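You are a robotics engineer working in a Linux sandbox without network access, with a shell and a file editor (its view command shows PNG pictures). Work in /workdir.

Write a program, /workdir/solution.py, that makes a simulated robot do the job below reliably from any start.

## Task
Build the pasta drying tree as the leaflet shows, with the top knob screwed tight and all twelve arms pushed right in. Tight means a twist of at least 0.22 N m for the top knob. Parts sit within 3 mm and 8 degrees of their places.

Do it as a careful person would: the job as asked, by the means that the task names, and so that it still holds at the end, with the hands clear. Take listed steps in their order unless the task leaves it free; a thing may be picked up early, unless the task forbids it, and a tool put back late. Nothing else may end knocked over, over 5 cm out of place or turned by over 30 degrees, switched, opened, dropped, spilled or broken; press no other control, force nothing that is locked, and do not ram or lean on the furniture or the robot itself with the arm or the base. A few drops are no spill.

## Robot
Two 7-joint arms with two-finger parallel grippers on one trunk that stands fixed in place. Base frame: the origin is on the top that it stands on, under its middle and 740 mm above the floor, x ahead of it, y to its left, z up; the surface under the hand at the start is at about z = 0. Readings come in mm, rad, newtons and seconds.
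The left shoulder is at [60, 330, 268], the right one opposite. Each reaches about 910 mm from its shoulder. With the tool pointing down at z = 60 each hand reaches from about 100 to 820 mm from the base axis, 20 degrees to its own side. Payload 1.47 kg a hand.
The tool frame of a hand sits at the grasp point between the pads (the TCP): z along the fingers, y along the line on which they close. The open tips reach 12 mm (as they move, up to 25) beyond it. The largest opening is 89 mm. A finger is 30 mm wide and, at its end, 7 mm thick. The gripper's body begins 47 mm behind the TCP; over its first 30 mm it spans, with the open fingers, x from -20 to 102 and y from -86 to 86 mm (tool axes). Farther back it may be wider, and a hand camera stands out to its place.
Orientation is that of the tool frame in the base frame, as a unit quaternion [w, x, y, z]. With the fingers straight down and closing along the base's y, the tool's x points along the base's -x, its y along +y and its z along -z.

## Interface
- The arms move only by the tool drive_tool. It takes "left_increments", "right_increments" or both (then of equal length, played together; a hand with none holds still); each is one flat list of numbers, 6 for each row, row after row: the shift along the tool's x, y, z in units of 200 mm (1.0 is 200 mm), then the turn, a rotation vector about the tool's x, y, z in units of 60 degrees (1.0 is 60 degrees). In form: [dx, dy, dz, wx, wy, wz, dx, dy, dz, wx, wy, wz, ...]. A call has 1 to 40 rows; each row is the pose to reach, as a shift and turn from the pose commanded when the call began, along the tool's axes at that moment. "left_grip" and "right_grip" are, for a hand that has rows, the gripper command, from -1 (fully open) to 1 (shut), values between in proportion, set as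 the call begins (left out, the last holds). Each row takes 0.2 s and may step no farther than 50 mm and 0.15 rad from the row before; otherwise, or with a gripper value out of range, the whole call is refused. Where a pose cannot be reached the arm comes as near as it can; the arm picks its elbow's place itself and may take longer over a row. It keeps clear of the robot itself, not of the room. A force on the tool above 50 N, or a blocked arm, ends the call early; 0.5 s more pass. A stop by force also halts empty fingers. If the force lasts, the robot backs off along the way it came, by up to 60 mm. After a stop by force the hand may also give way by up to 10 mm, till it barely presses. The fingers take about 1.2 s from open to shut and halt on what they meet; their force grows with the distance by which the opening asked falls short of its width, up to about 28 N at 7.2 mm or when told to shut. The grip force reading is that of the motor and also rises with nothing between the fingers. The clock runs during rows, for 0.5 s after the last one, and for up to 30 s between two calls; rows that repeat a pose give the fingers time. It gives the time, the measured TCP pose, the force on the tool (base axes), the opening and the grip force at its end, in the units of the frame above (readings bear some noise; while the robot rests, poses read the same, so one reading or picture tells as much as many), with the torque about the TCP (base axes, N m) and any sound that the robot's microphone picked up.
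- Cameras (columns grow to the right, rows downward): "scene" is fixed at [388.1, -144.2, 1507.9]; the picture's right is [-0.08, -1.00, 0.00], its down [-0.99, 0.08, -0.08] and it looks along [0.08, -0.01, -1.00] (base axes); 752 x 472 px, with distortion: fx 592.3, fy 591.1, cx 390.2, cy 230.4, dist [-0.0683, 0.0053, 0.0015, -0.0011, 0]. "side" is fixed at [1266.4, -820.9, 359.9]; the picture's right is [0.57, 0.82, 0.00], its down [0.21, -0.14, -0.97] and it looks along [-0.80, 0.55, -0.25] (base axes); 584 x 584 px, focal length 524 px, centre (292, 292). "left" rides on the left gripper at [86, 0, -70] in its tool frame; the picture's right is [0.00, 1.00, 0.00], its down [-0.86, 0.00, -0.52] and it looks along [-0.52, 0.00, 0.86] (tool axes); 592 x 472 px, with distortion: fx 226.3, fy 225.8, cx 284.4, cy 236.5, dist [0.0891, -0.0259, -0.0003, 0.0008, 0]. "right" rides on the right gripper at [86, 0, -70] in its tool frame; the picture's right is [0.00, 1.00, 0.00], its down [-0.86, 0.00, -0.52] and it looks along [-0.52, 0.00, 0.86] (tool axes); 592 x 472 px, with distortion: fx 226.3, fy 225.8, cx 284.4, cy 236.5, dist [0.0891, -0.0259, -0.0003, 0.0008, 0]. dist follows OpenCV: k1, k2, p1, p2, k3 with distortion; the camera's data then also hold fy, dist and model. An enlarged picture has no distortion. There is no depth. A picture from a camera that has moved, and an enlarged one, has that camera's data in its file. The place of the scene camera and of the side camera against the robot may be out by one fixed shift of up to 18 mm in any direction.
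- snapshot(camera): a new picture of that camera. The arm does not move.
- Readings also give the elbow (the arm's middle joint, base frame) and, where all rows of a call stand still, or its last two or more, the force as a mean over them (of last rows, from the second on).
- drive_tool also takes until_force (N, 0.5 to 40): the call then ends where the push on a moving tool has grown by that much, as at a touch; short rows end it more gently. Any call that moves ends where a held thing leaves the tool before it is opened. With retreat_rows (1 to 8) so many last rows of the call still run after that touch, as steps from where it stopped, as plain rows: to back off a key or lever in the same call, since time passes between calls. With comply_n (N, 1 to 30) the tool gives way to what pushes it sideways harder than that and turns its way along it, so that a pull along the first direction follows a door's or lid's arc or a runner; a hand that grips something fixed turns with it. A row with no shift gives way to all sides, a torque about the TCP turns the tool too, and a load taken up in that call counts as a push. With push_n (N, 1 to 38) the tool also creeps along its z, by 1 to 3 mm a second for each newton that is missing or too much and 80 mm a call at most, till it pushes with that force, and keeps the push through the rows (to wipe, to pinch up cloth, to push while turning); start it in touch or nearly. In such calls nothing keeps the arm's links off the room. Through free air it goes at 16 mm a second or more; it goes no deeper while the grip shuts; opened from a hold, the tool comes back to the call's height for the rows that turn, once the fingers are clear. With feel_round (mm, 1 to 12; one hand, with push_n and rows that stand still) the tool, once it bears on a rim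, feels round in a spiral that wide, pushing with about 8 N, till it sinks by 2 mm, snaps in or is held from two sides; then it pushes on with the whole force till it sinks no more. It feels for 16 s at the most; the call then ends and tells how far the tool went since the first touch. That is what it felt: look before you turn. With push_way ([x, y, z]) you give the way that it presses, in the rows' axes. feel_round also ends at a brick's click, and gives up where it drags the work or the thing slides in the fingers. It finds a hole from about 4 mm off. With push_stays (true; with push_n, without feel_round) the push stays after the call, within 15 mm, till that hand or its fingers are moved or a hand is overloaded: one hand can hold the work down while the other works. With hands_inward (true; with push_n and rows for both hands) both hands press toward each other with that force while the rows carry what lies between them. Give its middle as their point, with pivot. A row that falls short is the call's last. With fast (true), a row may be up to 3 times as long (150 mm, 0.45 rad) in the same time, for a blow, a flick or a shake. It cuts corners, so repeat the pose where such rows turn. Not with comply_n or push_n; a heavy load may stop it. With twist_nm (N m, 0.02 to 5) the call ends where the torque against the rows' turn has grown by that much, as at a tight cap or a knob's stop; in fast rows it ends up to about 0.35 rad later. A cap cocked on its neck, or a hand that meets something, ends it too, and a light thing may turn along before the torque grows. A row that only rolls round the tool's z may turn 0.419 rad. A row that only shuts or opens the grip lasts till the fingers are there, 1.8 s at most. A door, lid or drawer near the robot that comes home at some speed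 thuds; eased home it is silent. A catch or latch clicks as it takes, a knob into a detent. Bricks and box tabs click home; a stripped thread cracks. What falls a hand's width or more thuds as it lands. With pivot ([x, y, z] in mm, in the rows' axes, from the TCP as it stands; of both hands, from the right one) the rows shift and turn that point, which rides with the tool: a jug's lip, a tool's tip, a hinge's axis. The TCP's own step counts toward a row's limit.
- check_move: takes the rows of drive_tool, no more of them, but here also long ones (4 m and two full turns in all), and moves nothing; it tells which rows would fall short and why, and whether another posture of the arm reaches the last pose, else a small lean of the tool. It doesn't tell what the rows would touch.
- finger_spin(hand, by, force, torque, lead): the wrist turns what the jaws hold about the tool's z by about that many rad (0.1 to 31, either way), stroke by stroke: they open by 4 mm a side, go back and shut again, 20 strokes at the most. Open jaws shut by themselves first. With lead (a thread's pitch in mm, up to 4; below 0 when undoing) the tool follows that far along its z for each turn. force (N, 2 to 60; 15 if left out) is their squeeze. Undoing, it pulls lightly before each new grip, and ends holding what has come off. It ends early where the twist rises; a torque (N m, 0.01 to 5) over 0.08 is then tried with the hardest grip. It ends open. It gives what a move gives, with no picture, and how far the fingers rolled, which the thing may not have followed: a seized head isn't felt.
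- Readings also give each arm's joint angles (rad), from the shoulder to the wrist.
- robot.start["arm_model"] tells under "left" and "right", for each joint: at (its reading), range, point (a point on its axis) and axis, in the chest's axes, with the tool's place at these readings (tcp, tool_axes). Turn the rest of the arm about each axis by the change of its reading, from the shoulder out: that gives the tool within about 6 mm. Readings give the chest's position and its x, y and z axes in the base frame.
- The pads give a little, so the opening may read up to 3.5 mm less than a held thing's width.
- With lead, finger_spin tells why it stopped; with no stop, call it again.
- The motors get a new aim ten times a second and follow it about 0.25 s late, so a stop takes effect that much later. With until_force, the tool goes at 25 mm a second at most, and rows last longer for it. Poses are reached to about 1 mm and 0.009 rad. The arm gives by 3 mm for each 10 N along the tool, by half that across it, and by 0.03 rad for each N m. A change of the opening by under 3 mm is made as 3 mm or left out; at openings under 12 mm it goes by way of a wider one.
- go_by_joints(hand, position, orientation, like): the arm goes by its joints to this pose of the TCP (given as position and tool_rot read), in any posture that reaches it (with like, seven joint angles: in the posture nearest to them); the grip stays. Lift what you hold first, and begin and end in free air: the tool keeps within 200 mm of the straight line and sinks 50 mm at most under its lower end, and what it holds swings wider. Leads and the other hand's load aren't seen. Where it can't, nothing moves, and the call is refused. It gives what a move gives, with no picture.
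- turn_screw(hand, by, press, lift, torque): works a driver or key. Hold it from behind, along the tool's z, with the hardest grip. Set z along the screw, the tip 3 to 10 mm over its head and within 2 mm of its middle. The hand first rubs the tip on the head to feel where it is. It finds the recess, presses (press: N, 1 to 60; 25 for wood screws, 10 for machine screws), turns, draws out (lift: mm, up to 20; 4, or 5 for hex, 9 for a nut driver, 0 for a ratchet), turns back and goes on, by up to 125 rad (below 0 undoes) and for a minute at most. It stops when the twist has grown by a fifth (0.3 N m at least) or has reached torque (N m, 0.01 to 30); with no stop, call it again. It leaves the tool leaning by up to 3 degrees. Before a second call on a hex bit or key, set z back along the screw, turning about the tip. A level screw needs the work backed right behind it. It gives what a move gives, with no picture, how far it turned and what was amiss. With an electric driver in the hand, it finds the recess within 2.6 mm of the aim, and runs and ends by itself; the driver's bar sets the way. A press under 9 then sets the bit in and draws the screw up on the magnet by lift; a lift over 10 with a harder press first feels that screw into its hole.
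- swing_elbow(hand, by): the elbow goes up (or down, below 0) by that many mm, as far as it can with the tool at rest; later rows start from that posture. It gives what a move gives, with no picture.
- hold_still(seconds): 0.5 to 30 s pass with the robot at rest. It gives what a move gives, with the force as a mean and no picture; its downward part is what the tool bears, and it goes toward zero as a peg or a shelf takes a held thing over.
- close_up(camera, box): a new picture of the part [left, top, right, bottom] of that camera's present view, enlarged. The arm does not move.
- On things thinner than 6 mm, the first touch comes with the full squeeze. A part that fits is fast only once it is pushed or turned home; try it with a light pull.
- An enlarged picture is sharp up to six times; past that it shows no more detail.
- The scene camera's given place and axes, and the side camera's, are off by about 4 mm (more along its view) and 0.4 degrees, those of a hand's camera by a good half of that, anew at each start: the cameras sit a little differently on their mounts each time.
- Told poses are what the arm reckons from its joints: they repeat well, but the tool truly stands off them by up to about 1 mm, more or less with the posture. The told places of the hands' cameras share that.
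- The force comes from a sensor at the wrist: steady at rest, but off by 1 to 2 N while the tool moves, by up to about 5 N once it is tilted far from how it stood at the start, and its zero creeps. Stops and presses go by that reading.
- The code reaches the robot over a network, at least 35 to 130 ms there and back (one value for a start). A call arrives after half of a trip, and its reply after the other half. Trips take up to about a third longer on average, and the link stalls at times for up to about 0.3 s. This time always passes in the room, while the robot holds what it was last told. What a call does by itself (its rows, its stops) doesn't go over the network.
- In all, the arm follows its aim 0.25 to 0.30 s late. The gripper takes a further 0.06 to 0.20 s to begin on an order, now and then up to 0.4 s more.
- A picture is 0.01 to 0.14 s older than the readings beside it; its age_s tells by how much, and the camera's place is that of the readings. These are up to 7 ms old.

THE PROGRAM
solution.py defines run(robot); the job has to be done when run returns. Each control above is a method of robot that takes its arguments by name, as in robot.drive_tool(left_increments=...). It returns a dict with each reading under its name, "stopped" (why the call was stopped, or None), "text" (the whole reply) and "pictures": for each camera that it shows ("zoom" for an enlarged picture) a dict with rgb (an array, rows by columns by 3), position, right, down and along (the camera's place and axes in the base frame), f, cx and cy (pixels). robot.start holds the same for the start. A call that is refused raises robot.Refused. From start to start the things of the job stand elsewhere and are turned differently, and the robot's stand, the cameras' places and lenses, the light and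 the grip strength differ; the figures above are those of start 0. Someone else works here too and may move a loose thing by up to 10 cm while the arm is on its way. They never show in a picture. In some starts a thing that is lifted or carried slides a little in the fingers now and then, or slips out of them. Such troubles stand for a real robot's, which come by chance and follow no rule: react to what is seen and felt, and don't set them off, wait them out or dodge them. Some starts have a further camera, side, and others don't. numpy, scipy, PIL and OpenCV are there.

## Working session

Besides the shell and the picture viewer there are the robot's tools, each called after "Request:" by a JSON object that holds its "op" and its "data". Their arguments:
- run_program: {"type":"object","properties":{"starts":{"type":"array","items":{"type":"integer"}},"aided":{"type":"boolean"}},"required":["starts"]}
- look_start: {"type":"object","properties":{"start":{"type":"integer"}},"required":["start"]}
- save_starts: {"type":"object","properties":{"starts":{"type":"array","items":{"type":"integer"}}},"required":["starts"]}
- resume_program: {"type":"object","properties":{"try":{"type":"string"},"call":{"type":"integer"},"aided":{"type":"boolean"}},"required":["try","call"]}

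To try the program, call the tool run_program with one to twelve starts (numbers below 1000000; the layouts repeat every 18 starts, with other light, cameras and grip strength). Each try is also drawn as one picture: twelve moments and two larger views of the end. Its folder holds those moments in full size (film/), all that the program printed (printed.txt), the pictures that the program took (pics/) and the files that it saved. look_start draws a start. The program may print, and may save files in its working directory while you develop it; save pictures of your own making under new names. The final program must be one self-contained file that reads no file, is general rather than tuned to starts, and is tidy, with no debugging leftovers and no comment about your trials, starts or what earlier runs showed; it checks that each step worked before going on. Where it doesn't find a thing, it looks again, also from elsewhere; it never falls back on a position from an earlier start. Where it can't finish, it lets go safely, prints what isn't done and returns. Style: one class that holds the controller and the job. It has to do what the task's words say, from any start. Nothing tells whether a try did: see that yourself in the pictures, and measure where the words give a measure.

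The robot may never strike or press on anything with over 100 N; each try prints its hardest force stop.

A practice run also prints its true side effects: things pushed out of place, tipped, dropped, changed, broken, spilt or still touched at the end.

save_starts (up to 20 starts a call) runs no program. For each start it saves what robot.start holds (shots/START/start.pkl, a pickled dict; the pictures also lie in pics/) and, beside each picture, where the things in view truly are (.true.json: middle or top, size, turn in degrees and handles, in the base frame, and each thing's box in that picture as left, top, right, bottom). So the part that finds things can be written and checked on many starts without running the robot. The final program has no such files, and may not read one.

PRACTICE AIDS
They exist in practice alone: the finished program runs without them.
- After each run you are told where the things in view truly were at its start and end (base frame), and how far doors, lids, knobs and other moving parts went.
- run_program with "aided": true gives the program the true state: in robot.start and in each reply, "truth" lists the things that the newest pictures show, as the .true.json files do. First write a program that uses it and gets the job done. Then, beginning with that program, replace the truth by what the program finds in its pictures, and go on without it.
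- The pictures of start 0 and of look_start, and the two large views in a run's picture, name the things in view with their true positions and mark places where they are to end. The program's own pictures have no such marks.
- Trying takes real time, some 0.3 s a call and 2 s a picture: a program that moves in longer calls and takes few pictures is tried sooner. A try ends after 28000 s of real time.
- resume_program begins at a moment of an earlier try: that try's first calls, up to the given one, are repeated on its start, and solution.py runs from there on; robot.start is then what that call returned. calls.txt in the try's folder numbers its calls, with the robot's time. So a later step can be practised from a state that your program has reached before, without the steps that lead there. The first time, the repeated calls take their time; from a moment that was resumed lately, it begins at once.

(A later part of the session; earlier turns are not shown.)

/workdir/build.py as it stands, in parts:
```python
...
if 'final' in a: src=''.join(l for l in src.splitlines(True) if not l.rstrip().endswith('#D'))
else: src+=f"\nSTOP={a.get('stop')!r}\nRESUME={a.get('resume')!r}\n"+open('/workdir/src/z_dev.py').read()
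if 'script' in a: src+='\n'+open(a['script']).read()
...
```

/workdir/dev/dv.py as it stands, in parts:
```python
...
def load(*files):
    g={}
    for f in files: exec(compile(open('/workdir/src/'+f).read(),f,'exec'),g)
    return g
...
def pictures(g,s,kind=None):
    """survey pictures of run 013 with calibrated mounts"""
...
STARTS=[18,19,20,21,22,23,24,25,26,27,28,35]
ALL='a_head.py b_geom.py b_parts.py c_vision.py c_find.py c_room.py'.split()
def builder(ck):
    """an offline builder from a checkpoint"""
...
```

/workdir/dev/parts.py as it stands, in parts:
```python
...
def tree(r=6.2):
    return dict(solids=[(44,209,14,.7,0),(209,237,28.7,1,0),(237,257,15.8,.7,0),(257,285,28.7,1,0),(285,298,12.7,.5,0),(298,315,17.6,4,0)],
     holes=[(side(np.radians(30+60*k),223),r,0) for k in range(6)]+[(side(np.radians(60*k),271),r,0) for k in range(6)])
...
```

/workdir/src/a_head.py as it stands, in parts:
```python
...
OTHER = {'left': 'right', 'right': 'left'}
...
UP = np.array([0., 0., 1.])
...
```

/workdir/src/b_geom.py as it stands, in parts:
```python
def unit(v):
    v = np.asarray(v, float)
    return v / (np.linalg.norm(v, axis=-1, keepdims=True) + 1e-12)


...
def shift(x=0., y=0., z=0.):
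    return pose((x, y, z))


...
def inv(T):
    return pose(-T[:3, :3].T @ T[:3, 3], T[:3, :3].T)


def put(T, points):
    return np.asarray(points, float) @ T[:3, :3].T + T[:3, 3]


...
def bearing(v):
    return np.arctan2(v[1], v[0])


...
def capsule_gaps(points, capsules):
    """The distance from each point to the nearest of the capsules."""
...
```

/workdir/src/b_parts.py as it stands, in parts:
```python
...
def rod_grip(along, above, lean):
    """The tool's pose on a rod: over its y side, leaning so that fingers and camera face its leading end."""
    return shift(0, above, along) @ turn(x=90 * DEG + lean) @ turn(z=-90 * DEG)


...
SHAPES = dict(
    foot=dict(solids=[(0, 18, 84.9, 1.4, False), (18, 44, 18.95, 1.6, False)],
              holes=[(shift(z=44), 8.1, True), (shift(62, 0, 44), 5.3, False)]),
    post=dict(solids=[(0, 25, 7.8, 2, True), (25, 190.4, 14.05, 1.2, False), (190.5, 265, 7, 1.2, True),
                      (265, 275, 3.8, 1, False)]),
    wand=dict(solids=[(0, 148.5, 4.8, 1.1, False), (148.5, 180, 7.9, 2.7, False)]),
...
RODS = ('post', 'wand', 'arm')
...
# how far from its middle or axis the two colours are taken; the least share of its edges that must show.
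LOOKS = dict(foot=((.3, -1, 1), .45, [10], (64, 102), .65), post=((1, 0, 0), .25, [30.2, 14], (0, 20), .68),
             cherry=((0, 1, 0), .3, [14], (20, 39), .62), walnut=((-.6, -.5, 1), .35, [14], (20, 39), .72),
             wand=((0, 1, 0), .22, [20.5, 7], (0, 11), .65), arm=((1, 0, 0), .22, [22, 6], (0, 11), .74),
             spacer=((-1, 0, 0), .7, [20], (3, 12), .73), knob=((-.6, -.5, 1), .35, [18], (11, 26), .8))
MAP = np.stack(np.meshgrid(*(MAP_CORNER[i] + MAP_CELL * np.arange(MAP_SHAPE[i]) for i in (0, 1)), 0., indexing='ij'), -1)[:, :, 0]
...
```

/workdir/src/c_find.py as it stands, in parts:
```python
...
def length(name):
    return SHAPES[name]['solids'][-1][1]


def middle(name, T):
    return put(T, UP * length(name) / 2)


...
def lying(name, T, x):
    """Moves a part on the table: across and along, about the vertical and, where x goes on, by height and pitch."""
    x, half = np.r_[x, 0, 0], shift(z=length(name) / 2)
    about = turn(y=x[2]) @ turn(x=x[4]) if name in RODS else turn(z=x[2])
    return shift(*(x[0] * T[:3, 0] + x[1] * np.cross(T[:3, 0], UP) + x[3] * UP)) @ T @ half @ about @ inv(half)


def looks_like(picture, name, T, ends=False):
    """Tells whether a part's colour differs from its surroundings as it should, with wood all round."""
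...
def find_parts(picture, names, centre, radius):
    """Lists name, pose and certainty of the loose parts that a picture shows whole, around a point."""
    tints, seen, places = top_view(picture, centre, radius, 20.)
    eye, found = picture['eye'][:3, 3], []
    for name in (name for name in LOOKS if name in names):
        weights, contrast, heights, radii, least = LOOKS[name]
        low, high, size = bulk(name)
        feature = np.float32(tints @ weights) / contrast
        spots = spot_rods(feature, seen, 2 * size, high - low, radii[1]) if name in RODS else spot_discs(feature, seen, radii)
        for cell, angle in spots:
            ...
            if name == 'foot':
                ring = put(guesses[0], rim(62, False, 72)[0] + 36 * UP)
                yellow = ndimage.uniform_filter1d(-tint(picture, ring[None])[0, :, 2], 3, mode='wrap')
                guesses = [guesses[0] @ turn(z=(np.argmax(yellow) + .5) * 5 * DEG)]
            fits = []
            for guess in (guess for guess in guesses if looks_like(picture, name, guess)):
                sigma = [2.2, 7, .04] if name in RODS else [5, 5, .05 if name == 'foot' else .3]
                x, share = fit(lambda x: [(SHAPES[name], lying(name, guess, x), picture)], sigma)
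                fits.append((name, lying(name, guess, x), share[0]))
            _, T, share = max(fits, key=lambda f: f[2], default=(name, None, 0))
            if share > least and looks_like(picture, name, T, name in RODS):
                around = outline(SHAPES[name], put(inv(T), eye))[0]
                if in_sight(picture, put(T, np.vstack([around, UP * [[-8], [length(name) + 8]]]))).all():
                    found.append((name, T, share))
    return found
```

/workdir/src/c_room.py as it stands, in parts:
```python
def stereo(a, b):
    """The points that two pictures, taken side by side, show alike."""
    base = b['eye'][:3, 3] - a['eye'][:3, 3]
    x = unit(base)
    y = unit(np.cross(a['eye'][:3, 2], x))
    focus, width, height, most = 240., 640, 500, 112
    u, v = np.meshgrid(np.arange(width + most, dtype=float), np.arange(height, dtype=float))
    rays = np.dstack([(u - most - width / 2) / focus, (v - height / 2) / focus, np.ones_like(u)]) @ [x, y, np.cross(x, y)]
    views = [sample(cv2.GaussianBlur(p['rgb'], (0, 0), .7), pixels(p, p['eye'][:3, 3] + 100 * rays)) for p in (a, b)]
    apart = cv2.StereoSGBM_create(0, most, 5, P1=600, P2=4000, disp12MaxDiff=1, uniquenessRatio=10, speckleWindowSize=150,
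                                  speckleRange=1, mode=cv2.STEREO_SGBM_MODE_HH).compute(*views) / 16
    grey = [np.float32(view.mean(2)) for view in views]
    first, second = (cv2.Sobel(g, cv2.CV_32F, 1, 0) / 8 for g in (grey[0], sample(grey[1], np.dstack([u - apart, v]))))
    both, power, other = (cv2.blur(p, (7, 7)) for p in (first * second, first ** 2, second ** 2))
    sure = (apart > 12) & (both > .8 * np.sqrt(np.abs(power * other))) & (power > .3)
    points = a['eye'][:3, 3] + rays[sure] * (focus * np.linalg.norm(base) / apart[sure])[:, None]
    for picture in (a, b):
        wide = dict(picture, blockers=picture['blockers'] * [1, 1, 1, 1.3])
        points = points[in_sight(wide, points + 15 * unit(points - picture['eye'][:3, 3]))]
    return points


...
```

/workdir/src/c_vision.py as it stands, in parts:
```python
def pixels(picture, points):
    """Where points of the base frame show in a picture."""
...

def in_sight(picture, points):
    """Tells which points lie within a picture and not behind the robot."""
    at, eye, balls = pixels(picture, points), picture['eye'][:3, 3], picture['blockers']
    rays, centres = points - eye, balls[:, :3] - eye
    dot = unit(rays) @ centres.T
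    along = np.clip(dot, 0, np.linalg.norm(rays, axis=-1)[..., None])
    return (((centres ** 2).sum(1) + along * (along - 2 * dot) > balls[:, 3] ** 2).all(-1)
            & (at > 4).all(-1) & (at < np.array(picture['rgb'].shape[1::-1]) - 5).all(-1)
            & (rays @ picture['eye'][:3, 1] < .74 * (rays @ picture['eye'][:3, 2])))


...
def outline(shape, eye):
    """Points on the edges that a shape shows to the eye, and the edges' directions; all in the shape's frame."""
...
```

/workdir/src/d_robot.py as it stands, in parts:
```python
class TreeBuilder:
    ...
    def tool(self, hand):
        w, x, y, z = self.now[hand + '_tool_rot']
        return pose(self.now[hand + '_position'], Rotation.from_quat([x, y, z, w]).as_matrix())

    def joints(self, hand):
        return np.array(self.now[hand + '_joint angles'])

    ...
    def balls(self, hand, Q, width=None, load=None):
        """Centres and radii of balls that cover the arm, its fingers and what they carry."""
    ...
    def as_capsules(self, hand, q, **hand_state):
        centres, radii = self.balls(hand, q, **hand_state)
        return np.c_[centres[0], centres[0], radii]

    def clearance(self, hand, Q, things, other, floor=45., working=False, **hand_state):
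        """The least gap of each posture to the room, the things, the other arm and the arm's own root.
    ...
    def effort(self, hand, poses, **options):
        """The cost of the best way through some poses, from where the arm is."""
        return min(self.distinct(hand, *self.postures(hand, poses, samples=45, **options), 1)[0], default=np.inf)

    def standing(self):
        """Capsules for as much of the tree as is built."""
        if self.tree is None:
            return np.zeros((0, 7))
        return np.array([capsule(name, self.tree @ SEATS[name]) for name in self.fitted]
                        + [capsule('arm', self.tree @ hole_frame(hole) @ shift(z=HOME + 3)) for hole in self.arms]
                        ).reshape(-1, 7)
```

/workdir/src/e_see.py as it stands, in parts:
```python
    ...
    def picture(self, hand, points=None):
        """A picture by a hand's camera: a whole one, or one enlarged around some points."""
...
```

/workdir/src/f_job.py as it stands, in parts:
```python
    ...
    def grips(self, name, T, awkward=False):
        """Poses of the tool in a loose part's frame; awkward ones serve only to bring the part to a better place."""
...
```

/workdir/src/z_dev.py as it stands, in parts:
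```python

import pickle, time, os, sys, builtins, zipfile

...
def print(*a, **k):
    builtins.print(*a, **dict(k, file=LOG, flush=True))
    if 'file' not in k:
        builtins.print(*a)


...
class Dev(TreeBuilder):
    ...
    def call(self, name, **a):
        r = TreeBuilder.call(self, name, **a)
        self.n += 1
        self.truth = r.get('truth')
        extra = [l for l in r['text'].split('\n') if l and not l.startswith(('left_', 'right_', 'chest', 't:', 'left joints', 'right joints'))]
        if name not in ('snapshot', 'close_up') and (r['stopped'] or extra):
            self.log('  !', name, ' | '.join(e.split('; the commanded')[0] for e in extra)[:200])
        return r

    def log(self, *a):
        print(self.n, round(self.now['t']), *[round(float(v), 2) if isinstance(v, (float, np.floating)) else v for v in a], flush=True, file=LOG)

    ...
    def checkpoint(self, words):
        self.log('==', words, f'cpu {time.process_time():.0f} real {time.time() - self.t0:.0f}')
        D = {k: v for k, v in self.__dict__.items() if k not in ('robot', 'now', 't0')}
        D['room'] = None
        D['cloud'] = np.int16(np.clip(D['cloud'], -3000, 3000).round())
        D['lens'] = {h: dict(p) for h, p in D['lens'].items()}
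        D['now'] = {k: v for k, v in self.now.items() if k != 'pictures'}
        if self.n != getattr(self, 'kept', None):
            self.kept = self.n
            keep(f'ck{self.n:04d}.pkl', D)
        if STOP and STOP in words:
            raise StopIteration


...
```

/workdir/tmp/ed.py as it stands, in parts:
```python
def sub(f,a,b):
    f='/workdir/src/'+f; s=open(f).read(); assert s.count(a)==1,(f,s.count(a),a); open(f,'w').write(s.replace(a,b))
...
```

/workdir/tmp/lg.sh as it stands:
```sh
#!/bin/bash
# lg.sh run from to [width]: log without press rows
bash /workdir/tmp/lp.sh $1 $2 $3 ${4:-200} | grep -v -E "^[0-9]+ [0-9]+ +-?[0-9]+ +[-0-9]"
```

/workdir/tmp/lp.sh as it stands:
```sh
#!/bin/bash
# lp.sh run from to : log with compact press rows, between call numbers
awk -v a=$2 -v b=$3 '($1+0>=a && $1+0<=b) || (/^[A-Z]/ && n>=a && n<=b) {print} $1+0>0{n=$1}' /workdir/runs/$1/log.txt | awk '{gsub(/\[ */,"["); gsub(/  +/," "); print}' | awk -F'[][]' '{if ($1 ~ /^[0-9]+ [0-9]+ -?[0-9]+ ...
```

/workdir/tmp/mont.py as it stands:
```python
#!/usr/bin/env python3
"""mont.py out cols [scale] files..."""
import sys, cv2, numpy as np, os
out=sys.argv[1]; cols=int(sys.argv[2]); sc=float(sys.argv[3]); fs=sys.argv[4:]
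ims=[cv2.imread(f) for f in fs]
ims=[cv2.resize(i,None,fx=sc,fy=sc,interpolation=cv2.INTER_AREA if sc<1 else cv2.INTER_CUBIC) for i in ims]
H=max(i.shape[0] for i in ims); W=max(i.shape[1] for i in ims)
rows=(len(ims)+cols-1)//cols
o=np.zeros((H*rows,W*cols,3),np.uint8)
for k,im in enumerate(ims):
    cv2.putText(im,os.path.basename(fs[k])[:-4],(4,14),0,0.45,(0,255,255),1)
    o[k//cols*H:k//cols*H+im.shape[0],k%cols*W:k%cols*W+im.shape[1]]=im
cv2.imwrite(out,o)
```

```bash
cd /workdir; grep -n "Could not\|== push" runs/027_start63/log.txt | cut -c1-110 | head -40; tmp/lp.sh 027_start63 585 650 150 | cut -c1-150; cat tmp/t18.py
```

```text
10:Could not look for the parts: the right hand found no way
13:Could not look for the parts: the right hand found no way
16:Could not look for the parts: the right hand found no way
364:297 568 == push in 12 arms cpu 88 real 1016
558:422 715 == push in 10 arms cpu 91 real 1284
759:543 854 == push in 8 arms cpu 94 real 1571
1006:Could not push in 8 arms: an arm did not go into its hole
1007:698 1050 == push in 8 arms cpu 98 real 1885
1251:Could not push in 8 arms: an arm did not go into its hole
1252:835 1211 == push in 8 arms cpu 100 real 2295
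1411:930 1318 == push in 6 arms cpu 103 real 2600
1664:Could not push in 6 arms: an arm did not go into its hole
1665:1082 1511 == push in 6 arms cpu 106 real 3119
1943:Could not push in 6 arms: an arm did not go into its hole
1944:1235 1685 == push in 6 arms cpu 108 real 3589
1957:Could not push in 6 arms: the right hand did not get hold of the arm
1958:1244 1697 == push in 6 arms cpu 109 real 3603
1984:Could not push in 6 arms: the right hand did not get hold of the arm
1985:1266 1728 == push in 6 arms cpu 112 real 3635
2005:Could not push in 6 arms: the right hand did not get hold of the arm
2006:1283 1754 == push in 6 arms cpu 115 real 3662
2027:Could not push in 6 arms: the right hand did not get hold of the arm
2028:1301 1780 == push in 6 arms cpu 118 real 3695
2056:Could not push in 6 arms: the right hand did not get hold of the arm
585 914 ! drive_tool head pan, tilt: [-0.293, 1.164] | stops so far: 1
586 914 measure arm [406.09 -487.37 22. ] [72.72 0. ] [0.92, 0.61] (0.92, 21.9, 0.2) True
587 915 ! drive_tool head pan, tilt: [-0.293, 1.164] | stops so far: 1
588 919 ! drive_tool head pan, tilt: [-0.293, 1.164] | stops so far: 1
589 920 ! drive_tool head pan, tilt: [-0.293, 1.164] | stops so far: 1
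589 920 take right arm [0.15 0.01 -1.42] 11.9
590 922 ! drive_tool head pan, tilt: [-0.293, 1.164] | stops so far: 1
591 923 ! drive_tool head pan, tilt: [-0.293, 1.164] | stops so far: 1
591 923 face 1 0.0 2.09
592 924 ! go_by_joints head pan, tilt: [-0.293, 1.164] | stops so far: 1
593 926 ! go_by_joints head pan, tilt: [-0.293, 1.164] | stops so far: 1
594 928 ! go_by_joints head pan, tilt: [-0.293, 1.164] | stops so far: 1
595 929 ! go_by_joints head pan, tilt: [-0.293, 1.164] | stops so far: 1
596 930 ! go_by_joints head pan, tilt: [-0.293, 1.164] | stops so far: 1
597 932 ! go_by_joints head pan, tilt: [-0.293, 1.164] | stops so far: 1
598 934 ! drive_tool head pan, tilt: [-0.293, 1.164] | stops so far: 1
599 934 hold left arm 0.94 0.96 [0.65 0.11 -0.15 0.14 -0.32 0. ] tip [0.3 -0.04 0.28] 
599 934 locate left [-0.59 0.66 -0.55] [0.33 -0.99 1.27] [0.97 0.98 0. 0. 0.88 0.94]
600 934 hold right arm 0.88 0.94 [-0.71 -0.01 3.67 0.05 0.44 0. ] tip [-0.24 -0.06 3.04] 
600 934 locate right [-0.58 -0.34 -0.25] [-0.76 0.19 -0.46] [0.88 0. 0.18 0.94 0. 0.88]
601 936 ! drive_tool head pan, tilt: [-0.293, 1.164] | stops so far: 1
602 938 ! drive_tool head pan, tilt: [-0.293, 1.164] | stops so far: 1
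603 939 ! drive_tool head pan, tilt: [-0.293, 1.164] | stops so far: 1
603 939 8  -1. 0.4 33.1 -0.3 0.8 33.6 | 0. 0. 0. 0. 0. 0.
604 940 ! drive_tool head pan, tilt: [-0.293, 1.164] | stops so far: 1
604 940 8  -0.3 0.3 31.1 0.6 0.6 31.6 | -0.5 -0.2 -0.4 0.1 -0.1 -0. 
605 941 ! drive_tool head pan, tilt: [-0.293, 1.164] | stops so far: 1
605 941 8  0.9 0.6 28.4 -0.8 -0.3 29.6 | -0.7 -0.1 0.3 0.1 0. -0. 
606 942 ! drive_tool head pan, tilt: [-0.293, 1.164] | stops so far: 1
606 942 8  -0.5 -0.7 26.6 0.2 0.4 27.4 | -0.4 -0.6 -0.1 -0.1 -0.1 -0.2
607 943 ! drive_tool head pan, tilt: [-0.293, 1.164] | stops so far: 1
607 943 8  -0.1 -0.8 24.5 0.6 0.3 25.  | -0.7 -0.5 0.3 -0.8 -0.1 0.2
608 944 ! drive_tool head pan, tilt: [-0.293, 1.164] | stops so far: 1
608 944 8  0.3 -0.5 22.9 0.2 -0.2 23.2 | -0.7 -1.7 0.7 -0.1 1.4 1.8
609 945 ! drive_tool head pan, tilt: [-0.293, 1.164] | stops so far: 1
609 945 8  0.8 -0.1 22.8 -0.5 -0. 23.  | -1. -2. 3.7 -0.1 0.5 4.2
610 946 ! drive_tool head pan, tilt: [-0.293, 1.164] | stops so far: 1
610 946 8  1.1 -0. 22.6 -0.3 0.2 22.9 | -2.5 0.3 8.2 -1.2 0.7 9.3
610 946 -3  1.1 -0. 22.6 -0.3 0.2 22.9 | -2.5 0.3 8.2 -1.2 0.7 9.3
611 947 ! drive_tool head pan, tilt: [-0.293, 1.164] | stops so far: 1
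611 947 -3  0.3 0.2 22.2 0.3 -0.4 23.3 | 0.4 -0.9 2.3 0.6 0.4 2.4
612 948 ! drive_tool head pan, tilt: [-0.293, 1.164] | stops so far: 1
612 948 -3  -0.6 1.2 24. -0.3 -0.4 25.5 | -0.4 0. -0.4 -0.2 -1.3 -1. 
613 949 ! drive_tool head pan, tilt: [-0.293, 1.164] | stops so far: 1
613 949 -3  -0.7 0.2 25.1 0.7 0.2 26.7 | -0.4 -0.1 -0.3 -0.1 -0.1 -0.5
614 950 ! drive_tool head pan, tilt: [-0.293, 1.164] | stops so far: 1
614 950 -3  0. 0.4 27.3 -0.1 0.3 28.6 | -0.2 0.2 -0.3 -0.1 0. -0.1
615 951 ! drive_tool head pan, tilt: [-0.293, 1.164] | stops so far: 1
615 951 -3  0.1 -0.1 28.6 -0.3 0.1 29.5 | -0.4 0. -0.3 -0.2 0.1 -0. 
616 952 ! drive_tool head pan, tilt: [-0.293, 1.164] | stops so far: 1
616 952 -3  -0.3 -0.7 30. -0.4 0.6 31.5 | -0.2 0. -0.8 0. 0. 0. 
617 954 ! drive_tool head pan, tilt: [-0.293, 1.164] | stops so far: 1
617 954 -3  -0.1 -0. 31.7 1.1 -0.8 33.6 | -0.4 0.3 -0.4 -0.1 0.1 -0.2
618 954 ! drive_tool head pan, tilt: [-0.293, 1.164] | stops so far: 1
618 954 -3  -0.8 1. 32.8 0.2 0.4 34.7 | -0.3 -0.1 -0.5 -0.2 0. 0.1
619 956 ! drive_tool head pan, tilt: [-0.293, 1.164] | stops so far: 1
619 956 -3  0.4 -0. 34. -0.5 -0.2 37.1 | -0.4 0.1 -0.3 -0.2 0. -0.1
620 957 ! drive_tool head pan, tilt: [-0.293, 1.164] | stops so far: 1
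621 958 ! drive_tool head pan, tilt: [-0.293, 1.164] | stops so far: 1
621 958 8  -0.5 0.3 33.4 -0.6 -0. 32.1 | 0. 0. 0. 0. 0. 0.
622 959 ! drive_tool head pan, tilt: [-0.293, 1.164] | stops so far: 1
622 959 8  0.3 -0.5 31.2 0.4 -0.1 30.1 | -0.1 0.1 -0.4 -0.1 0.1 0.1
623 960 ! drive_tool head pan, tilt: [-0.293, 1.164] | stops so far: 1
623 960 8  0. 0.1 29.1 -0.1 -0.2 28.3 | -0.3 -0.2 -0.3 0.1 0.2 0.5
624 961 ! drive_tool head pan, tilt: [-0.293, 1.164] | stops so far: 1
624 961 8  0.8 0.3 28.4 0.1 0.2 28.4 | -0.2 0.1 3.1 0.5 -0.6 3.3
625 962 ! drive_tool head pan, tilt: [-0.293, 1.164] | stops so far: 1
625 962 8  2.1 -0. 29.3 -0.5 0.2 27.9 | -0.9 1.2 7.3 0.2 0.6 7.8
625 962 -3  2.1 -0. 29.3 -0.5 0.2 27.9 | -0.9 1.2 7.3 0.2 0.6 7.8
626 963 ! drive_tool head pan, tilt: [-0.293, 1.164] | stops so far: 1
626 963 -3  -1.2 -0.9 28.9 0.4 -0. 28.4 | 0.2 -0.8 1.5 0.3 0.7 1.9
627 964 ! drive_tool head pan, tilt: [-0.293, 1.164] | stops so far: 1
627 964 -3  -1. -0.4 30.2 0.5 -0.8 30.5 | 0.2 -0.4 -0.3 0. 0. 0. 
628 965 ! drive_tool head pan, tilt: [-0.293, 1.164] | stops so far: 1
628 965 -3  -1. 0.5 31.5 -0.6 -0.2 32.8 | 0. -0.1 0. 0.1 0.2 0.2
629 966 ! drive_tool head pan, tilt: [-0.293, 1.164] | stops so far: 1
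629 966 -3  0.4 -0.7 33.6 0.6 0.3 34.6 | -0.5 -0.4 -0.1 0.1 0. 0.2
630 967 ! drive_tool head pan, tilt: [-0.293, 1.164] | stops so far: 1
630 967 -3  -0. 0.2 34.8 -0.2 -0.6 36.3 | -0.3 -0.4 -0.7 0. 0.1 0. 
631 968 ! drive_tool head pan, tilt: [-0.293, 1.164] | stops so far: 1
631 968 -3  0.3 0.1 36.7 -0.1 0.2 38.  | 0.1 -0.2 -0.4 0. 0. 0. 
632 969 ! drive_tool head pan, tilt: [-0.293, 1.164] | stops so far: 1
632 969 -3  -0.4 0.7 38. 0.4 0.1 39.7 | 0. -0.2 -0.2 -0.4 0. 0.1
633 970 ! drive_tool head pan, tilt: [-0.293, 1.164] | stops so far: 1
633 970 -3  -0. -0.2 39.4 -0.8 0.3 41.2 | -0.1 -0.2 -0.6 -0.1 0.1 0.1
634 972 ! drive_tool head pan, tilt: [-0.293, 1.164] | stops so far: 1
635 973 ! drive_tool head pan, tilt: [-0.293, 1.164] | stops so far: 1
635 973 8  0.1 -0.2 33.5 0.4 0.2 32.7 | 0. 0. 0. 0. 0. 0.
636 974 ! drive_tool head pan, tilt: [-0.293, 1.164] | stops so far: 1
636 974 8  -0.4 0.8 31.2 0.1 0. 30.5 | 0.4 -0.2 0.2 0. 0. -0.2
637 975 ! drive_tool head pan, tilt: [-0.293, 1.164] | stops so far: 1
637 975 8  0.6 -0.5 29. -0.2 0.2 28.8 | 0.2 -0.6 0.9 -0.3 0. -0.1
638 976 ! drive_tool head pan, tilt: [-0.293, 1.164] | stops so far: 1
638 976 8  0.6 -0.8 29.4 0.3 0.1 27.6 | -0.2 0.2 3.5 -0.5 0. 3.7
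639 977 ! drive_tool head pan, tilt: [-0.293, 1.164] | stops so far: 1
639 977 8  1.5 -0.9 29.4 -0.2 0.2 27.6 | -0.5 -0.1 6.6 -0.2 0. 6.5
640 978 ! drive_tool head pan, tilt: [-0.293, 1.164] | stops so far: 1
640 978 8  1.6 -0.7 29.6 -0.5 0.3 27.3 | -0.6 -0.7 8. -0.1 0.3 8.5
640 978 -3  1.6 -0.7 29.6 -0.5 0.3 27.3 | -0.6 -0.7 8. -0.1 0.3 8.5
641 979 ! drive_tool head pan, tilt: [-0.293, 1.164] | stops so far: 1
641 979 -3  -1.3 -0. 29.2 1.6 0.2 27.7 | 0.3 -1. 2.5 0.1 0.8 2.9
642 980 ! drive_tool head pan, tilt: [-0.293, 1.164] | stops so far: 1
642 980 -3  -1.2 1.3 30.5 -0.1 -0.3 30.5 | 0.1 -0.3 0.1 0.1 -0.1 -0.3
643 981 ! drive_tool head pan, tilt: [-0.293, 1.164] | stops so far: 1
643 981 -3  -0.7 1.3 33. 0.1 -0.3 31.6 | 0.1 0. -0.2 0.1 -0.1 -0.3
644 982 ! drive_tool head pan, tilt: [-0.293, 1.164] | stops so far: 1
644 982 -3  0.4 -0.8 33.7 -0.1 0.5 33.7 | 0.3 -0.4 -0.1 0.1 -0.3 -0.1
645 983 ! drive_tool head pan, tilt: [-0.293, 1.164] | stops so far: 1
645 983 -3  -0.5 -0.6 36.1 -0.5 -0.5 34.9 | 0.8 0. -0.2 -0.1 -0.1 -0.3
646 984 ! drive_tool head pan, tilt: [-0.293, 1.164] | stops so far: 1
646 984 -3  0.5 1.4 37.3 0.2 -0.4 36.4 | 0.1 -0.7 -0.3 -0.1 0. -0.3
647 985 ! drive_tool head pan, tilt: [-0.293, 1.164] | stops so far: 1
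647 985 -3  -0.7 -0.8 38.4 0.3 0.6 38.4 | 0. -0.2 -0.2 0. -0.3 -0.2
648 986 ! drive_tool head pan, tilt: [-0.293, 1.164] | stops so far: 1
648 986 -3  0.2 -0.1 40.4 -0.6 -0.4 39.6 | 0.1 -0.1 0.5 0. -0.1 -0.2
649 988 ! drive_tool head pan, tilt: [-0.293, 1.164] | stops so far: 1
649 988 -3  -0.9 1. 42.4 0.7 0.2 41.6 | 0.7 -0.5 -0.1 -0.1 -0.1 -0.3
650 989 ! drive_tool head pan, tilt: [-0.293, 1.164] | stops so far: 1
import sys,os; sys.path.insert(0,'/workdir/dev')
from dv import *
from types import SimpleNamespace as NS
G=NS(**load(*ALL))
for run in sys.argv[1:]:
  print(run)
  for p in dumps(f'{run}/pic[01]*.pkl'):
    if p['by']!='check_hold' or p['held'][0]!='arm': continue
    prior=p['tool']@p['held'][1]; post=[e for e in p['ents'] if len(e)==1 and e[0][0]['solids'][0][1]==150]
    if not post: continue
    post=post[0][0][1]
    A=[t for t in p['truth'] if 'arm' in t['name']]
    if not A: continue
    t=min(A,key=lambda t:np.linalg.norm(t['centre']-G.middle('arm',prior)))
    d=lambda T:(G.put(G.inv(T),t['centre'])-(0,0,75)).round(1)
    if np.abs(d(prior)).max()>15: print(p['n'],p['hand'],'not listed'); continue
    print(p['n'],p['hand'],'true-prior',d(prior),'true-post',d(post),'tilt',t.get('tilt'),t.get('foot_top_z'),np.degrees([prior[2,2],post[2,2]]).round(1),'yaw',np.degrees(G.wrap(t['yaw']*G.DEG-G.bearing(prior[:3,2]),np.pi)).round(1))
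```

```bash
cd /workdir; sed -i 's/| *stops so far: [0-9]*//' /dev/null; python3 - <<'E'
import re
s=open('/workdir/src/z_dev.py').read()
s=s.replace("'left joints', 'right joints'))]","'left joints', 'right joints', 'head pan', 'stops so far'))]")
s=s.replace("self.log('==', words, f'cpu {time.process_time():.0f} real {time.time() - self.t0:.0f}')","self.log('==', words, f'cpu {time.process_time():.0f} real {time.time() - self.t0:.0f} mem {resource.getrusage(0).ru_maxrss // 1024}')")
s=s.replace("import pickle, time, os, sys, builtins, zipfile","import pickle, time, os, sys, builtins, zipfile, resource")
open('/workdir/src/z_dev.py','w').write(s)
E
head -22 runs/027_start63/log.txt | grep -v "head pan" | cut -c1-160; cat > tmp/t23.py <<'E'
import sys; sys.path.insert(0,'/workdir/dev')
from dv import *
b,G=builder('runs/027_start63/ck0011.pkl')
for h in G.HANDS:
    q=b.joints(h); o=b.as_capsules(G.OTHER[h],b.joints(G.OTHER[h]))
    print(h,q,b.tool(h)[:3,3],b.clearance(h,[q],b.standing(),o))
    c,r=b.balls(h,q); print((G.capsule_gaps(c,o)-r).round()); print((G.capsule_gaps(c,G.MAST)-r).round())
    print((G.ndimage.map_coordinates(b.room,((c[0]-G.MAP_CORNER)/10).T,order=1)-r).round())
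E
python3 tmp/t23.py; cat tmp/room.py | head -30; python3 tmp/room.py tmp/o.png runs/027_start63/ck0011.pkl runs/027_start63/ck0297.pkl
```

```text
0 0 == look for the parts cpu 1 real 0
2 2 calibrate left [1.49 2.   1.99] [1.]
3 2 calibrate right [-0.8  -0.98  6.29] [1.]
9 7 glance [ 340. -290.    0.] right 1.38
Could not look for the parts: the right hand found no way
11 20 == look for the parts cpu 21 real 92
11 20 glance [340.  70.   0.] right 0.67
Could not look for the parts: the right hand found no way
11 20 == look for the parts cpu 36 real 145
11 20 glance [ 340. -560.    0.] right 1.73
Could not look for the parts: the right hand found no way
11 20 == look for the parts cpu 54 real 177
11 20 glance [360. 320.   0.] left 0.4
16 54   found [('arm', 0.97), ('arm', 0.94), ('arm', 0.92), ('arm', 0.92), ('arm', 0.94), ('arm', 0.77), ('knob', 0.92)]
16 54 glance [ 170. -100.    0.] left 0.79
left [-1.43 -0.22  0.88  1.41  0.18  1.87 -2.6 ] [435.4 467.5 487.3] [54.75]
[[536. 544. 531. 520. 521. 499. 506. 514. 512. 506. 586. 587. 548. 530. 568. 627. 644. 579. 599. 617. 618. 613. 605. 604. 622. 651. 547. 584. 645. 650. 651. 600. 593. 597.]]
[[223. 238. 258. 261. 280. 276. 256. 244. 257. 270. 304. 337. 354. 398. 454. 519. 570. 546. 587. 622. 630. 637. 640. 664. 651. 694. 586. 621. 647. 644. 649. 675. 680. 684.]]
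[ 78.  84.  84.  78. 134. 146. 111.  79.  96. 116.  55.  75. 122. 168. 148. 117. 115. 174. 179. 182. 186. 188. 189. 221. 185. 189. 252. 243. 177. 161. 163. 261. 268. 266.]
right [ 1.34 -0.53 -0.74  1.77 -0.36  1.76 -2.54] [ 413.5 -249.   429.9] [18.86]
[[536. 546. 538. 519. 507. 538. 566. 604. 615. 624. 683. 669. 627. 588. 595. 622. 605. 536. 532. 528. 525. 524. 524. 523. 557. 562. 511. 529. 510. 499. 506. 593. 605. 606.]]
[[223. 238. 258. 261. 226. 266. 312. 362. 382. 394. 469. 472. 440. 418. 451. 505. 518. 452. 471. 488. 498. 505. 499. 497. 515. 545. 440. 478. 485. 483. 489. 528. 537. 541.]]
[ 98. 104. 104.  98.  18.  19.  32.  44.  47.  53.  56. 103. 155. 217. 258. 289. 339. 365. 402. 433. 437. 439. 439. 471. 435. 473. 403. 442. 496. 489. 490. 427. 411. 413.]
"""room.py out ck... : top views of cloud heights, height map, table and arms"""
import sys; sys.path.insert(0,'/workdir/dev')
from dv import *
ims=[]
for ck in sys.argv[2:]:
    b,G=builder(ck); H=G.height_map(b.cloud,b.known); S=3
    im=np.zeros(H.shape+(3,),np.uint8)+40; im[b.table]=(60,90,110); im[b.bare&b.table]=(70,130,160)
    col=cv2.applyColorMap(np.uint8(np.clip(H/700,0,1)*255),cv2.COLORMAP_JET); im[H>0]=col[H>0]; im[H>1000]=(90,0,90)
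    im=cv2.resize(im,None,fx=S,fy=S,interpolation=cv2.INTER_NEAREST)
    def px(p): return (int((p[1]-G.MAP_CORNER[1]+5)/10*S),int((p[0]-G.MAP_CORNER[0]+5)/10*S))
    for p in b.cloud[(b.cloud[:,2]>65)&(b.cloud[:,2]<700)][::8]:
        u=px(p)
        if 0<=u[1]<im.shape[0] and 0<=u[0]<im.shape[1]: im[u[1],u[0]]=255
    for h in G.HANDS:
        for c in b.as_capsules(h,b.joints(h)): cv2.circle(im,px(c[3:]),int(c[6]/10*S),(0,255,0),1)
    for n,T,c in b.loose: cv2.line(im,px(T[:3,3]),px(G.put(T,G.UP*G.length(n))),(0,0,255),4)
    ims.append(im[::-1,::-1])
k=min(len(ims),3); ims+=[ims[0]*0]*(-len(ims)%k); cv2.imwrite(sys.argv[1],np.vstack([np.hstack(ims[i:i+k]) for i in range(0,len(ims),k)]))sed: couldn't edit /dev/null: not a regular file
```

View /workdir/tmp/o.png

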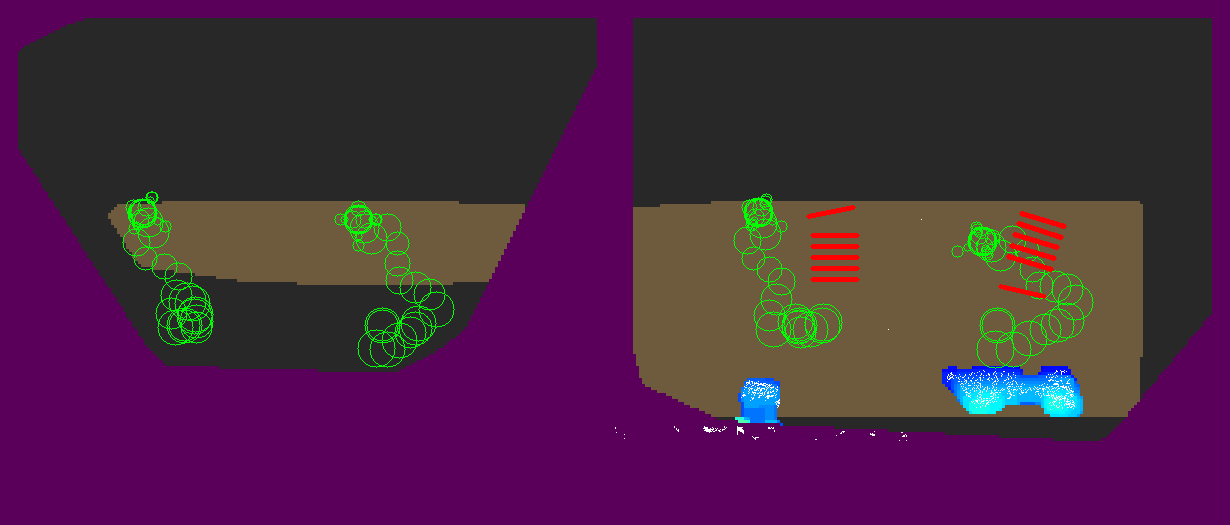

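```bash
cd /workdir; tmp/lg.sh 027_start63 1215 1270 150 | grep -v "head pan" | cut -c1-150 | tail -22; ls runs/027_start63/fit12[2-6]* | tr '\n' ' '; cat > tmp/t23.py <<'E'
import sys; sys.path.insert(0,'/workdir/dev')
from dv import *
b,G=builder('runs/027_start71/ck0957.pkl')
print(b.tree[:3,3],np.degrees(G.bearing(b.tree[:3,0])),b.arms)
for part in b.loose:
    print(part[0],G.middle(*part[:2]),part[2])
    for aw in (False,True):
      for grip in b.grips(*part[:2],aw):
        T=part[1]@grip
        print('  ',aw,T[:3,2].round(2),[round(b.effort('right',[G.shift(z=70)@T,T],width=24,**k),1) for k in ({},dict(things=np.zeros((0,7))))])
    for lean in (15,20,45):
      for S in (part[1],part[1]@G.END_FOR_END):
        T=S@G.rod_grip(100,12,lean*G.DEG); print('  lean',lean,round(b.effort('right',[G.shift(z=70)@T,T],width=24),1))
E
python3 tmp/t23.py; python3 tmp/mont.py tmp/o.png 4 0.6 $(ls runs/027_start63/fit12[2-6]*.jpg | head -4)
```

```text
1231 1678 hold right arm 0.77 0.78 [-2.35 -0.24 -6.08 -0.21 2.13 0. ] tip [0.54 0.05 -8.99] 
Could not push in 6 arms: an arm did not go into its hole
1235 1685 == push in 6 arms cpu 108 real 3589
1235 1685 pair 0 -56 0.74
1235 1685 fetch_arm right right [404.15 -489.31 22. ] [1.7]
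1238 1687 measure arm [402.33 -495.46 22. ] [-107.78 0. ] [0.87, 0.53] (0.88, 21.7, 0.3) True
1242 1694 take right arm [1.37 0.21 -2.32] 18.9
Could not push in 6 arms: the right hand did not get hold of the arm
1244 1697 == push in 6 arms cpu 109 real 3603
1244 1697 glance [380. -500. 0.] right 0.62
1251 1704 found [('arm', 0.88), ('arm', 0.89)]
1251 1704 pair 0 -56 0.74
1251 1704 fetch_arm right right [401.35 -495.91 6. ] [17.7]
1256 1713 measure arm [401.56 -496.12 22. ] [72.05 0. ] [0.86, 0.52] (0.93, 20.9, -0.1) True
1256 1713 fetch_arm right right [401.56 -496.12 22. ] [2.3]
1260 1718 measure arm [401.8 -495.46 22. ] [72.29 0. ] [0.89, 0.67] (0.91, 21.4, -0.5) True
1264 1725 take right arm [0.86 -0.4 -2.85] 18.9
Could not push in 6 arms: the right hand did not get hold of the arm
1266 1728 == push in 6 arms cpu 112 real 3635
1266 1728 glance [380. -500. 0.] right 0.91
runs/027_start63/fit1231_6.jpg runs/027_start63/fit1238_7.jpg runs/027_start63/fit1256_8.jpg runs/027_start63/fit1260_9.jpg [ 378.6  -240.15    0.  ] -43.05806701794017 {5: True, 11: True, 7: True, 1: True, 3: True, 9: True, 4: True, 10: True}
arm [ 455.68 -388.38    6.  ] 2.0
   False [ 0.37 -0.33 -0.87] [inf, np.float64(2.8)]
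   False [-0.37  0.33 -0.87] [np.float64(4.2), np.float64(1.3)]
   True [-0.  0. -1.] [inf, np.float64(2.1)]
   True [ 0. -0. -1.] [inf, np.float64(1.2)]
  lean 15 inf
  lean 15 2.8
  lean 20 inf
  lean 20 3.5
  lean 45 inf
  lean 45 2.9
arm [ 625.82 -233.58   22.  ] 2.0
   False [ 0.49 -0.12 -0.87] [inf, np.float64(2.6)]
   False [-0.49  0.12 -0.87] [inf, inf]
   True [-0.  0. -1.] [np.float64(4.7), np.float64(2.1)]
   True [ 0. -0. -1.] [np.float64(4.4), np.float64(1.3)]
  lean 15 6.8
  lean 15 2.4
  lean 20 8.2
  lean 20 3.9
  lean 45 inf
  lean 45 inf
```

View /workdir/tmp/o.png

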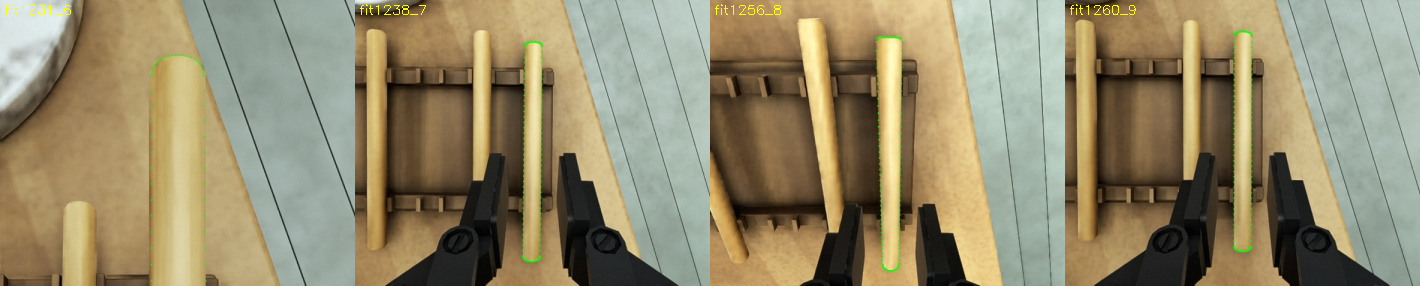

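```bash
cd /workdir; cp -r src src_027; cat tmp/ed.py; cat > tmp/e1.py <<'E'
import sys; sys.path.insert(0,'/workdir/tmp')
from ed import *
sub('c_vision.py','''    at, eye, balls = pixels(picture, points), picture['eye'][:3, 3], picture['blockers']
''','''    if points.size > 12000:
        return np.concatenate([in_sight(picture, half) for half in np.array_split(points, 2)])
    at, eye, balls = pixels(picture, points), picture['eye'][:3, 3], picture['blockers']
''')
sub('c_vision.py','''    rays, centres = points - eye, balls[:, :3] - eye
    dot = unit(rays) @ centres.T
    along = np.clip(dot, 0, np.linalg.norm(rays, axis=-1)[..., None])
    return (((centres ** 2).sum(1) + along * (along - 2 * dot) > balls[:, 3] ** 2).all(-1)
            & (at > 4).all(-1) & (at < np.array(picture['rgb'].shape[1::-1]) - 5).all(-1)
            & (rays @ picture['eye'][:3, 1] < .74 * (rays @ picture['eye'][:3, 2])))
''','''    return (unblocked(eye, points, balls) & (at > 4).all(-1) & (at < np.array(picture['rgb'].shape[1::-1]) - 5).all(-1)
            & ((points - eye) @ picture['eye'][:3, 1] < .74 * ((points - eye) @ picture['eye'][:3, 2])))
''')
sub('c_vision.py','''def in_sight(''','''def unblocked(eye, points, balls):
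    """Tells which points no ball hides from the eye."""
    rays, centres = points - eye, balls[:, :3] - eye
    dot = unit(rays) @ centres.T
    along = np.clip(dot, 0, np.linalg.norm(rays, axis=-1)[..., None])
    return ((centres ** 2).sum(1) + along * (along - 2 * dot) > balls[:, 3] ** 2).all(-1)


def in_sight(''')
sub('b_parts.py','''LOOKS = dict(foot=((.3, -1, 1), .45, [10], (64, 102), .65), post=((1, 0, 0), .25, [30.2, 14], (0, 20), .68),
             cherry=((0, 1, 0), .3, [14], (20, 39), .62), walnut=((-.6, -.5, 1), .35, [14], (20, 39), .72),
             wand=((0, 1, 0), .22, [20.5, 7], (0, 11), .65), arm=((1, 0, 0), .22, [22, 6], (0, 11), .74),
''','''LOOKS = dict(foot=((.3, -1, 1), .45, [10], (64, 102), .65), cherry=((0, 1, 0), .3, [14], (20, 39), .62),
             wand=((0, 1, 0), .22, [20.5, 7], (0, 11), .62), post=((1, 0, 0), .25, [30.2, 14], (0, 20), .68),
             walnut=((-.6, -.5, 1), .35, [14], (20, 39), .72), arm=((1, 0, 0), .22, [22, 6], (0, 11), .74),
''')
sub('c_find.py','''                fits.append((name, lying(name, guess, x), share[0]))
            _, T, share = max(fits, key=lambda f: f[2], default=(name, None, 0))
            if share > least and looks_like(picture, name, T, name in RODS):
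                around = outline(SHAPES[name], put(inv(T), eye))[0]
                if in_sight(picture, put(T, np.vstack([around, UP * [[-8], [length(name) + 8]]]))).all():
                    found.append((name, T, share))
''','''                T = lying(name, guess, x)
                fits += [(share[0], T)] * bool(looks_like(picture, name, T, name in RODS))
            share, T = max(fits, key=lambda f: f[0], default=(0, None))
            if share > least:
                around = outline(SHAPES[name], put(inv(T), eye))[0]
                shown = in_sight(picture, put(T, np.vstack([around, UP * [[-8], [length(name) + 8]]]))).mean()
                if shown > (.999 if name in RODS + ('foot',) else .6):
                    found.append((name, T, share - .6 * (1 - shown)))
''')
sub('c_find.py','that a picture shows whole, around','that a picture shows, around')
E
python3 tmp/e1.py
cat > tmp/t24.py <<'E'
import sys,resource; sys.path.insert(0,'dev')
from dv import *
g=load(*ALL); src=open('src/c_room.py').read()
for s in (18,20,23,26):
    P=pictures(g,s)
    pairs=[(a,b) for a,b in zip(P,P[1:]) if a['h']==b['h'] and 'dist' in a and 'dist' in b and 40<np.linalg.norm((a['eye']-b['eye'])[:3,3])<130][:2]
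    for a,b in pairs:
        out=[]
        for mode in ('cv2.STEREO_SGBM_MODE_SGBM','cv2.STEREO_SGBM_MODE_SGBM_3WAY','cv2.STEREO_SGBM_MODE_HH'):
            exec(src.replace('cv2.STEREO_SGBM_MODE_HH',mode),g); t=time.time(); X=g['stereo'](a,b)
            out.append((len(X),int((np.abs(X[:,2])<12).sum()),int(((X[:,2]>65)&(X[:,2]<700)&(X[:,0]>150)).sum()),round(time.time()-t,1)))
        print(s,out,resource.getrusage(0).ru_maxrss//1024)
E
python3 tmp/t24.py
```

```text
def sub(f,a,b):
    f='/workdir/src/'+f; s=open(f).read(); assert s.count(a)==1,(f,s.count(a),a); open(f,'w').write(s.replace(a,b))
def method(f,name,new):
    """replaces a def (method or function) by new text"""
    import re
    f='/workdir/src/'+f; s=open(f).read()
    m=re.search(r'^( *)def '+name+r'\(',s,re.M); assert m,name
    e=re.compile(r'\n\n+(?='+(' {0,%d}'%len(m[1]))+r'\S)').search(s,m.end())
    end=e.start()+1 if e else len(s)
    new=new.strip('\n')
    if new: s=s[:m.start()]+new+'\n'+s[end:]
    else: s=s[:m.start()-1]+s[end:]
    open(f,'w').write(s)
18 [(82164, 37597, 9199, 0.3), (86945, 42491, 9217, 0.2), (90850, 46340, 9491, 0.4)] 316
18 [(93861, 49959, 1207, 0.3), (99881, 56335, 1221, 0.3), (102423, 62302, 1239, 0.4)] 317
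20 [(118983, 29122, 0, 0.3), (120185, 31033, 0, 0.3), (121611, 33800, 0, 0.4)] 384
20 [(96111, 17986, 1, 0.3), (97076, 22356, 0, 0.2), (99928, 26432, 0, 0.3)] 385
23 [(75863, 42186, 8567, 0.3), (80023, 46896, 8764, 0.2), (88447, 54329, 8770, 0.3)] 392
23 [(71215, 21735, 1604, 0.3), (75839, 29482, 1636, 0.2), (77408, 36522, 1702, 0.3)] 393
26 [(62254, 15222, 9442, 0.2), (62061, 20295, 9183, 0.2), (69802, 26804, 9823, 0.3)] 393
26 [(76109, 23541, 967, 0.3), (79617, 29209, 1069, 0.2), (82548, 33961, 976, 0.3)] 393
```

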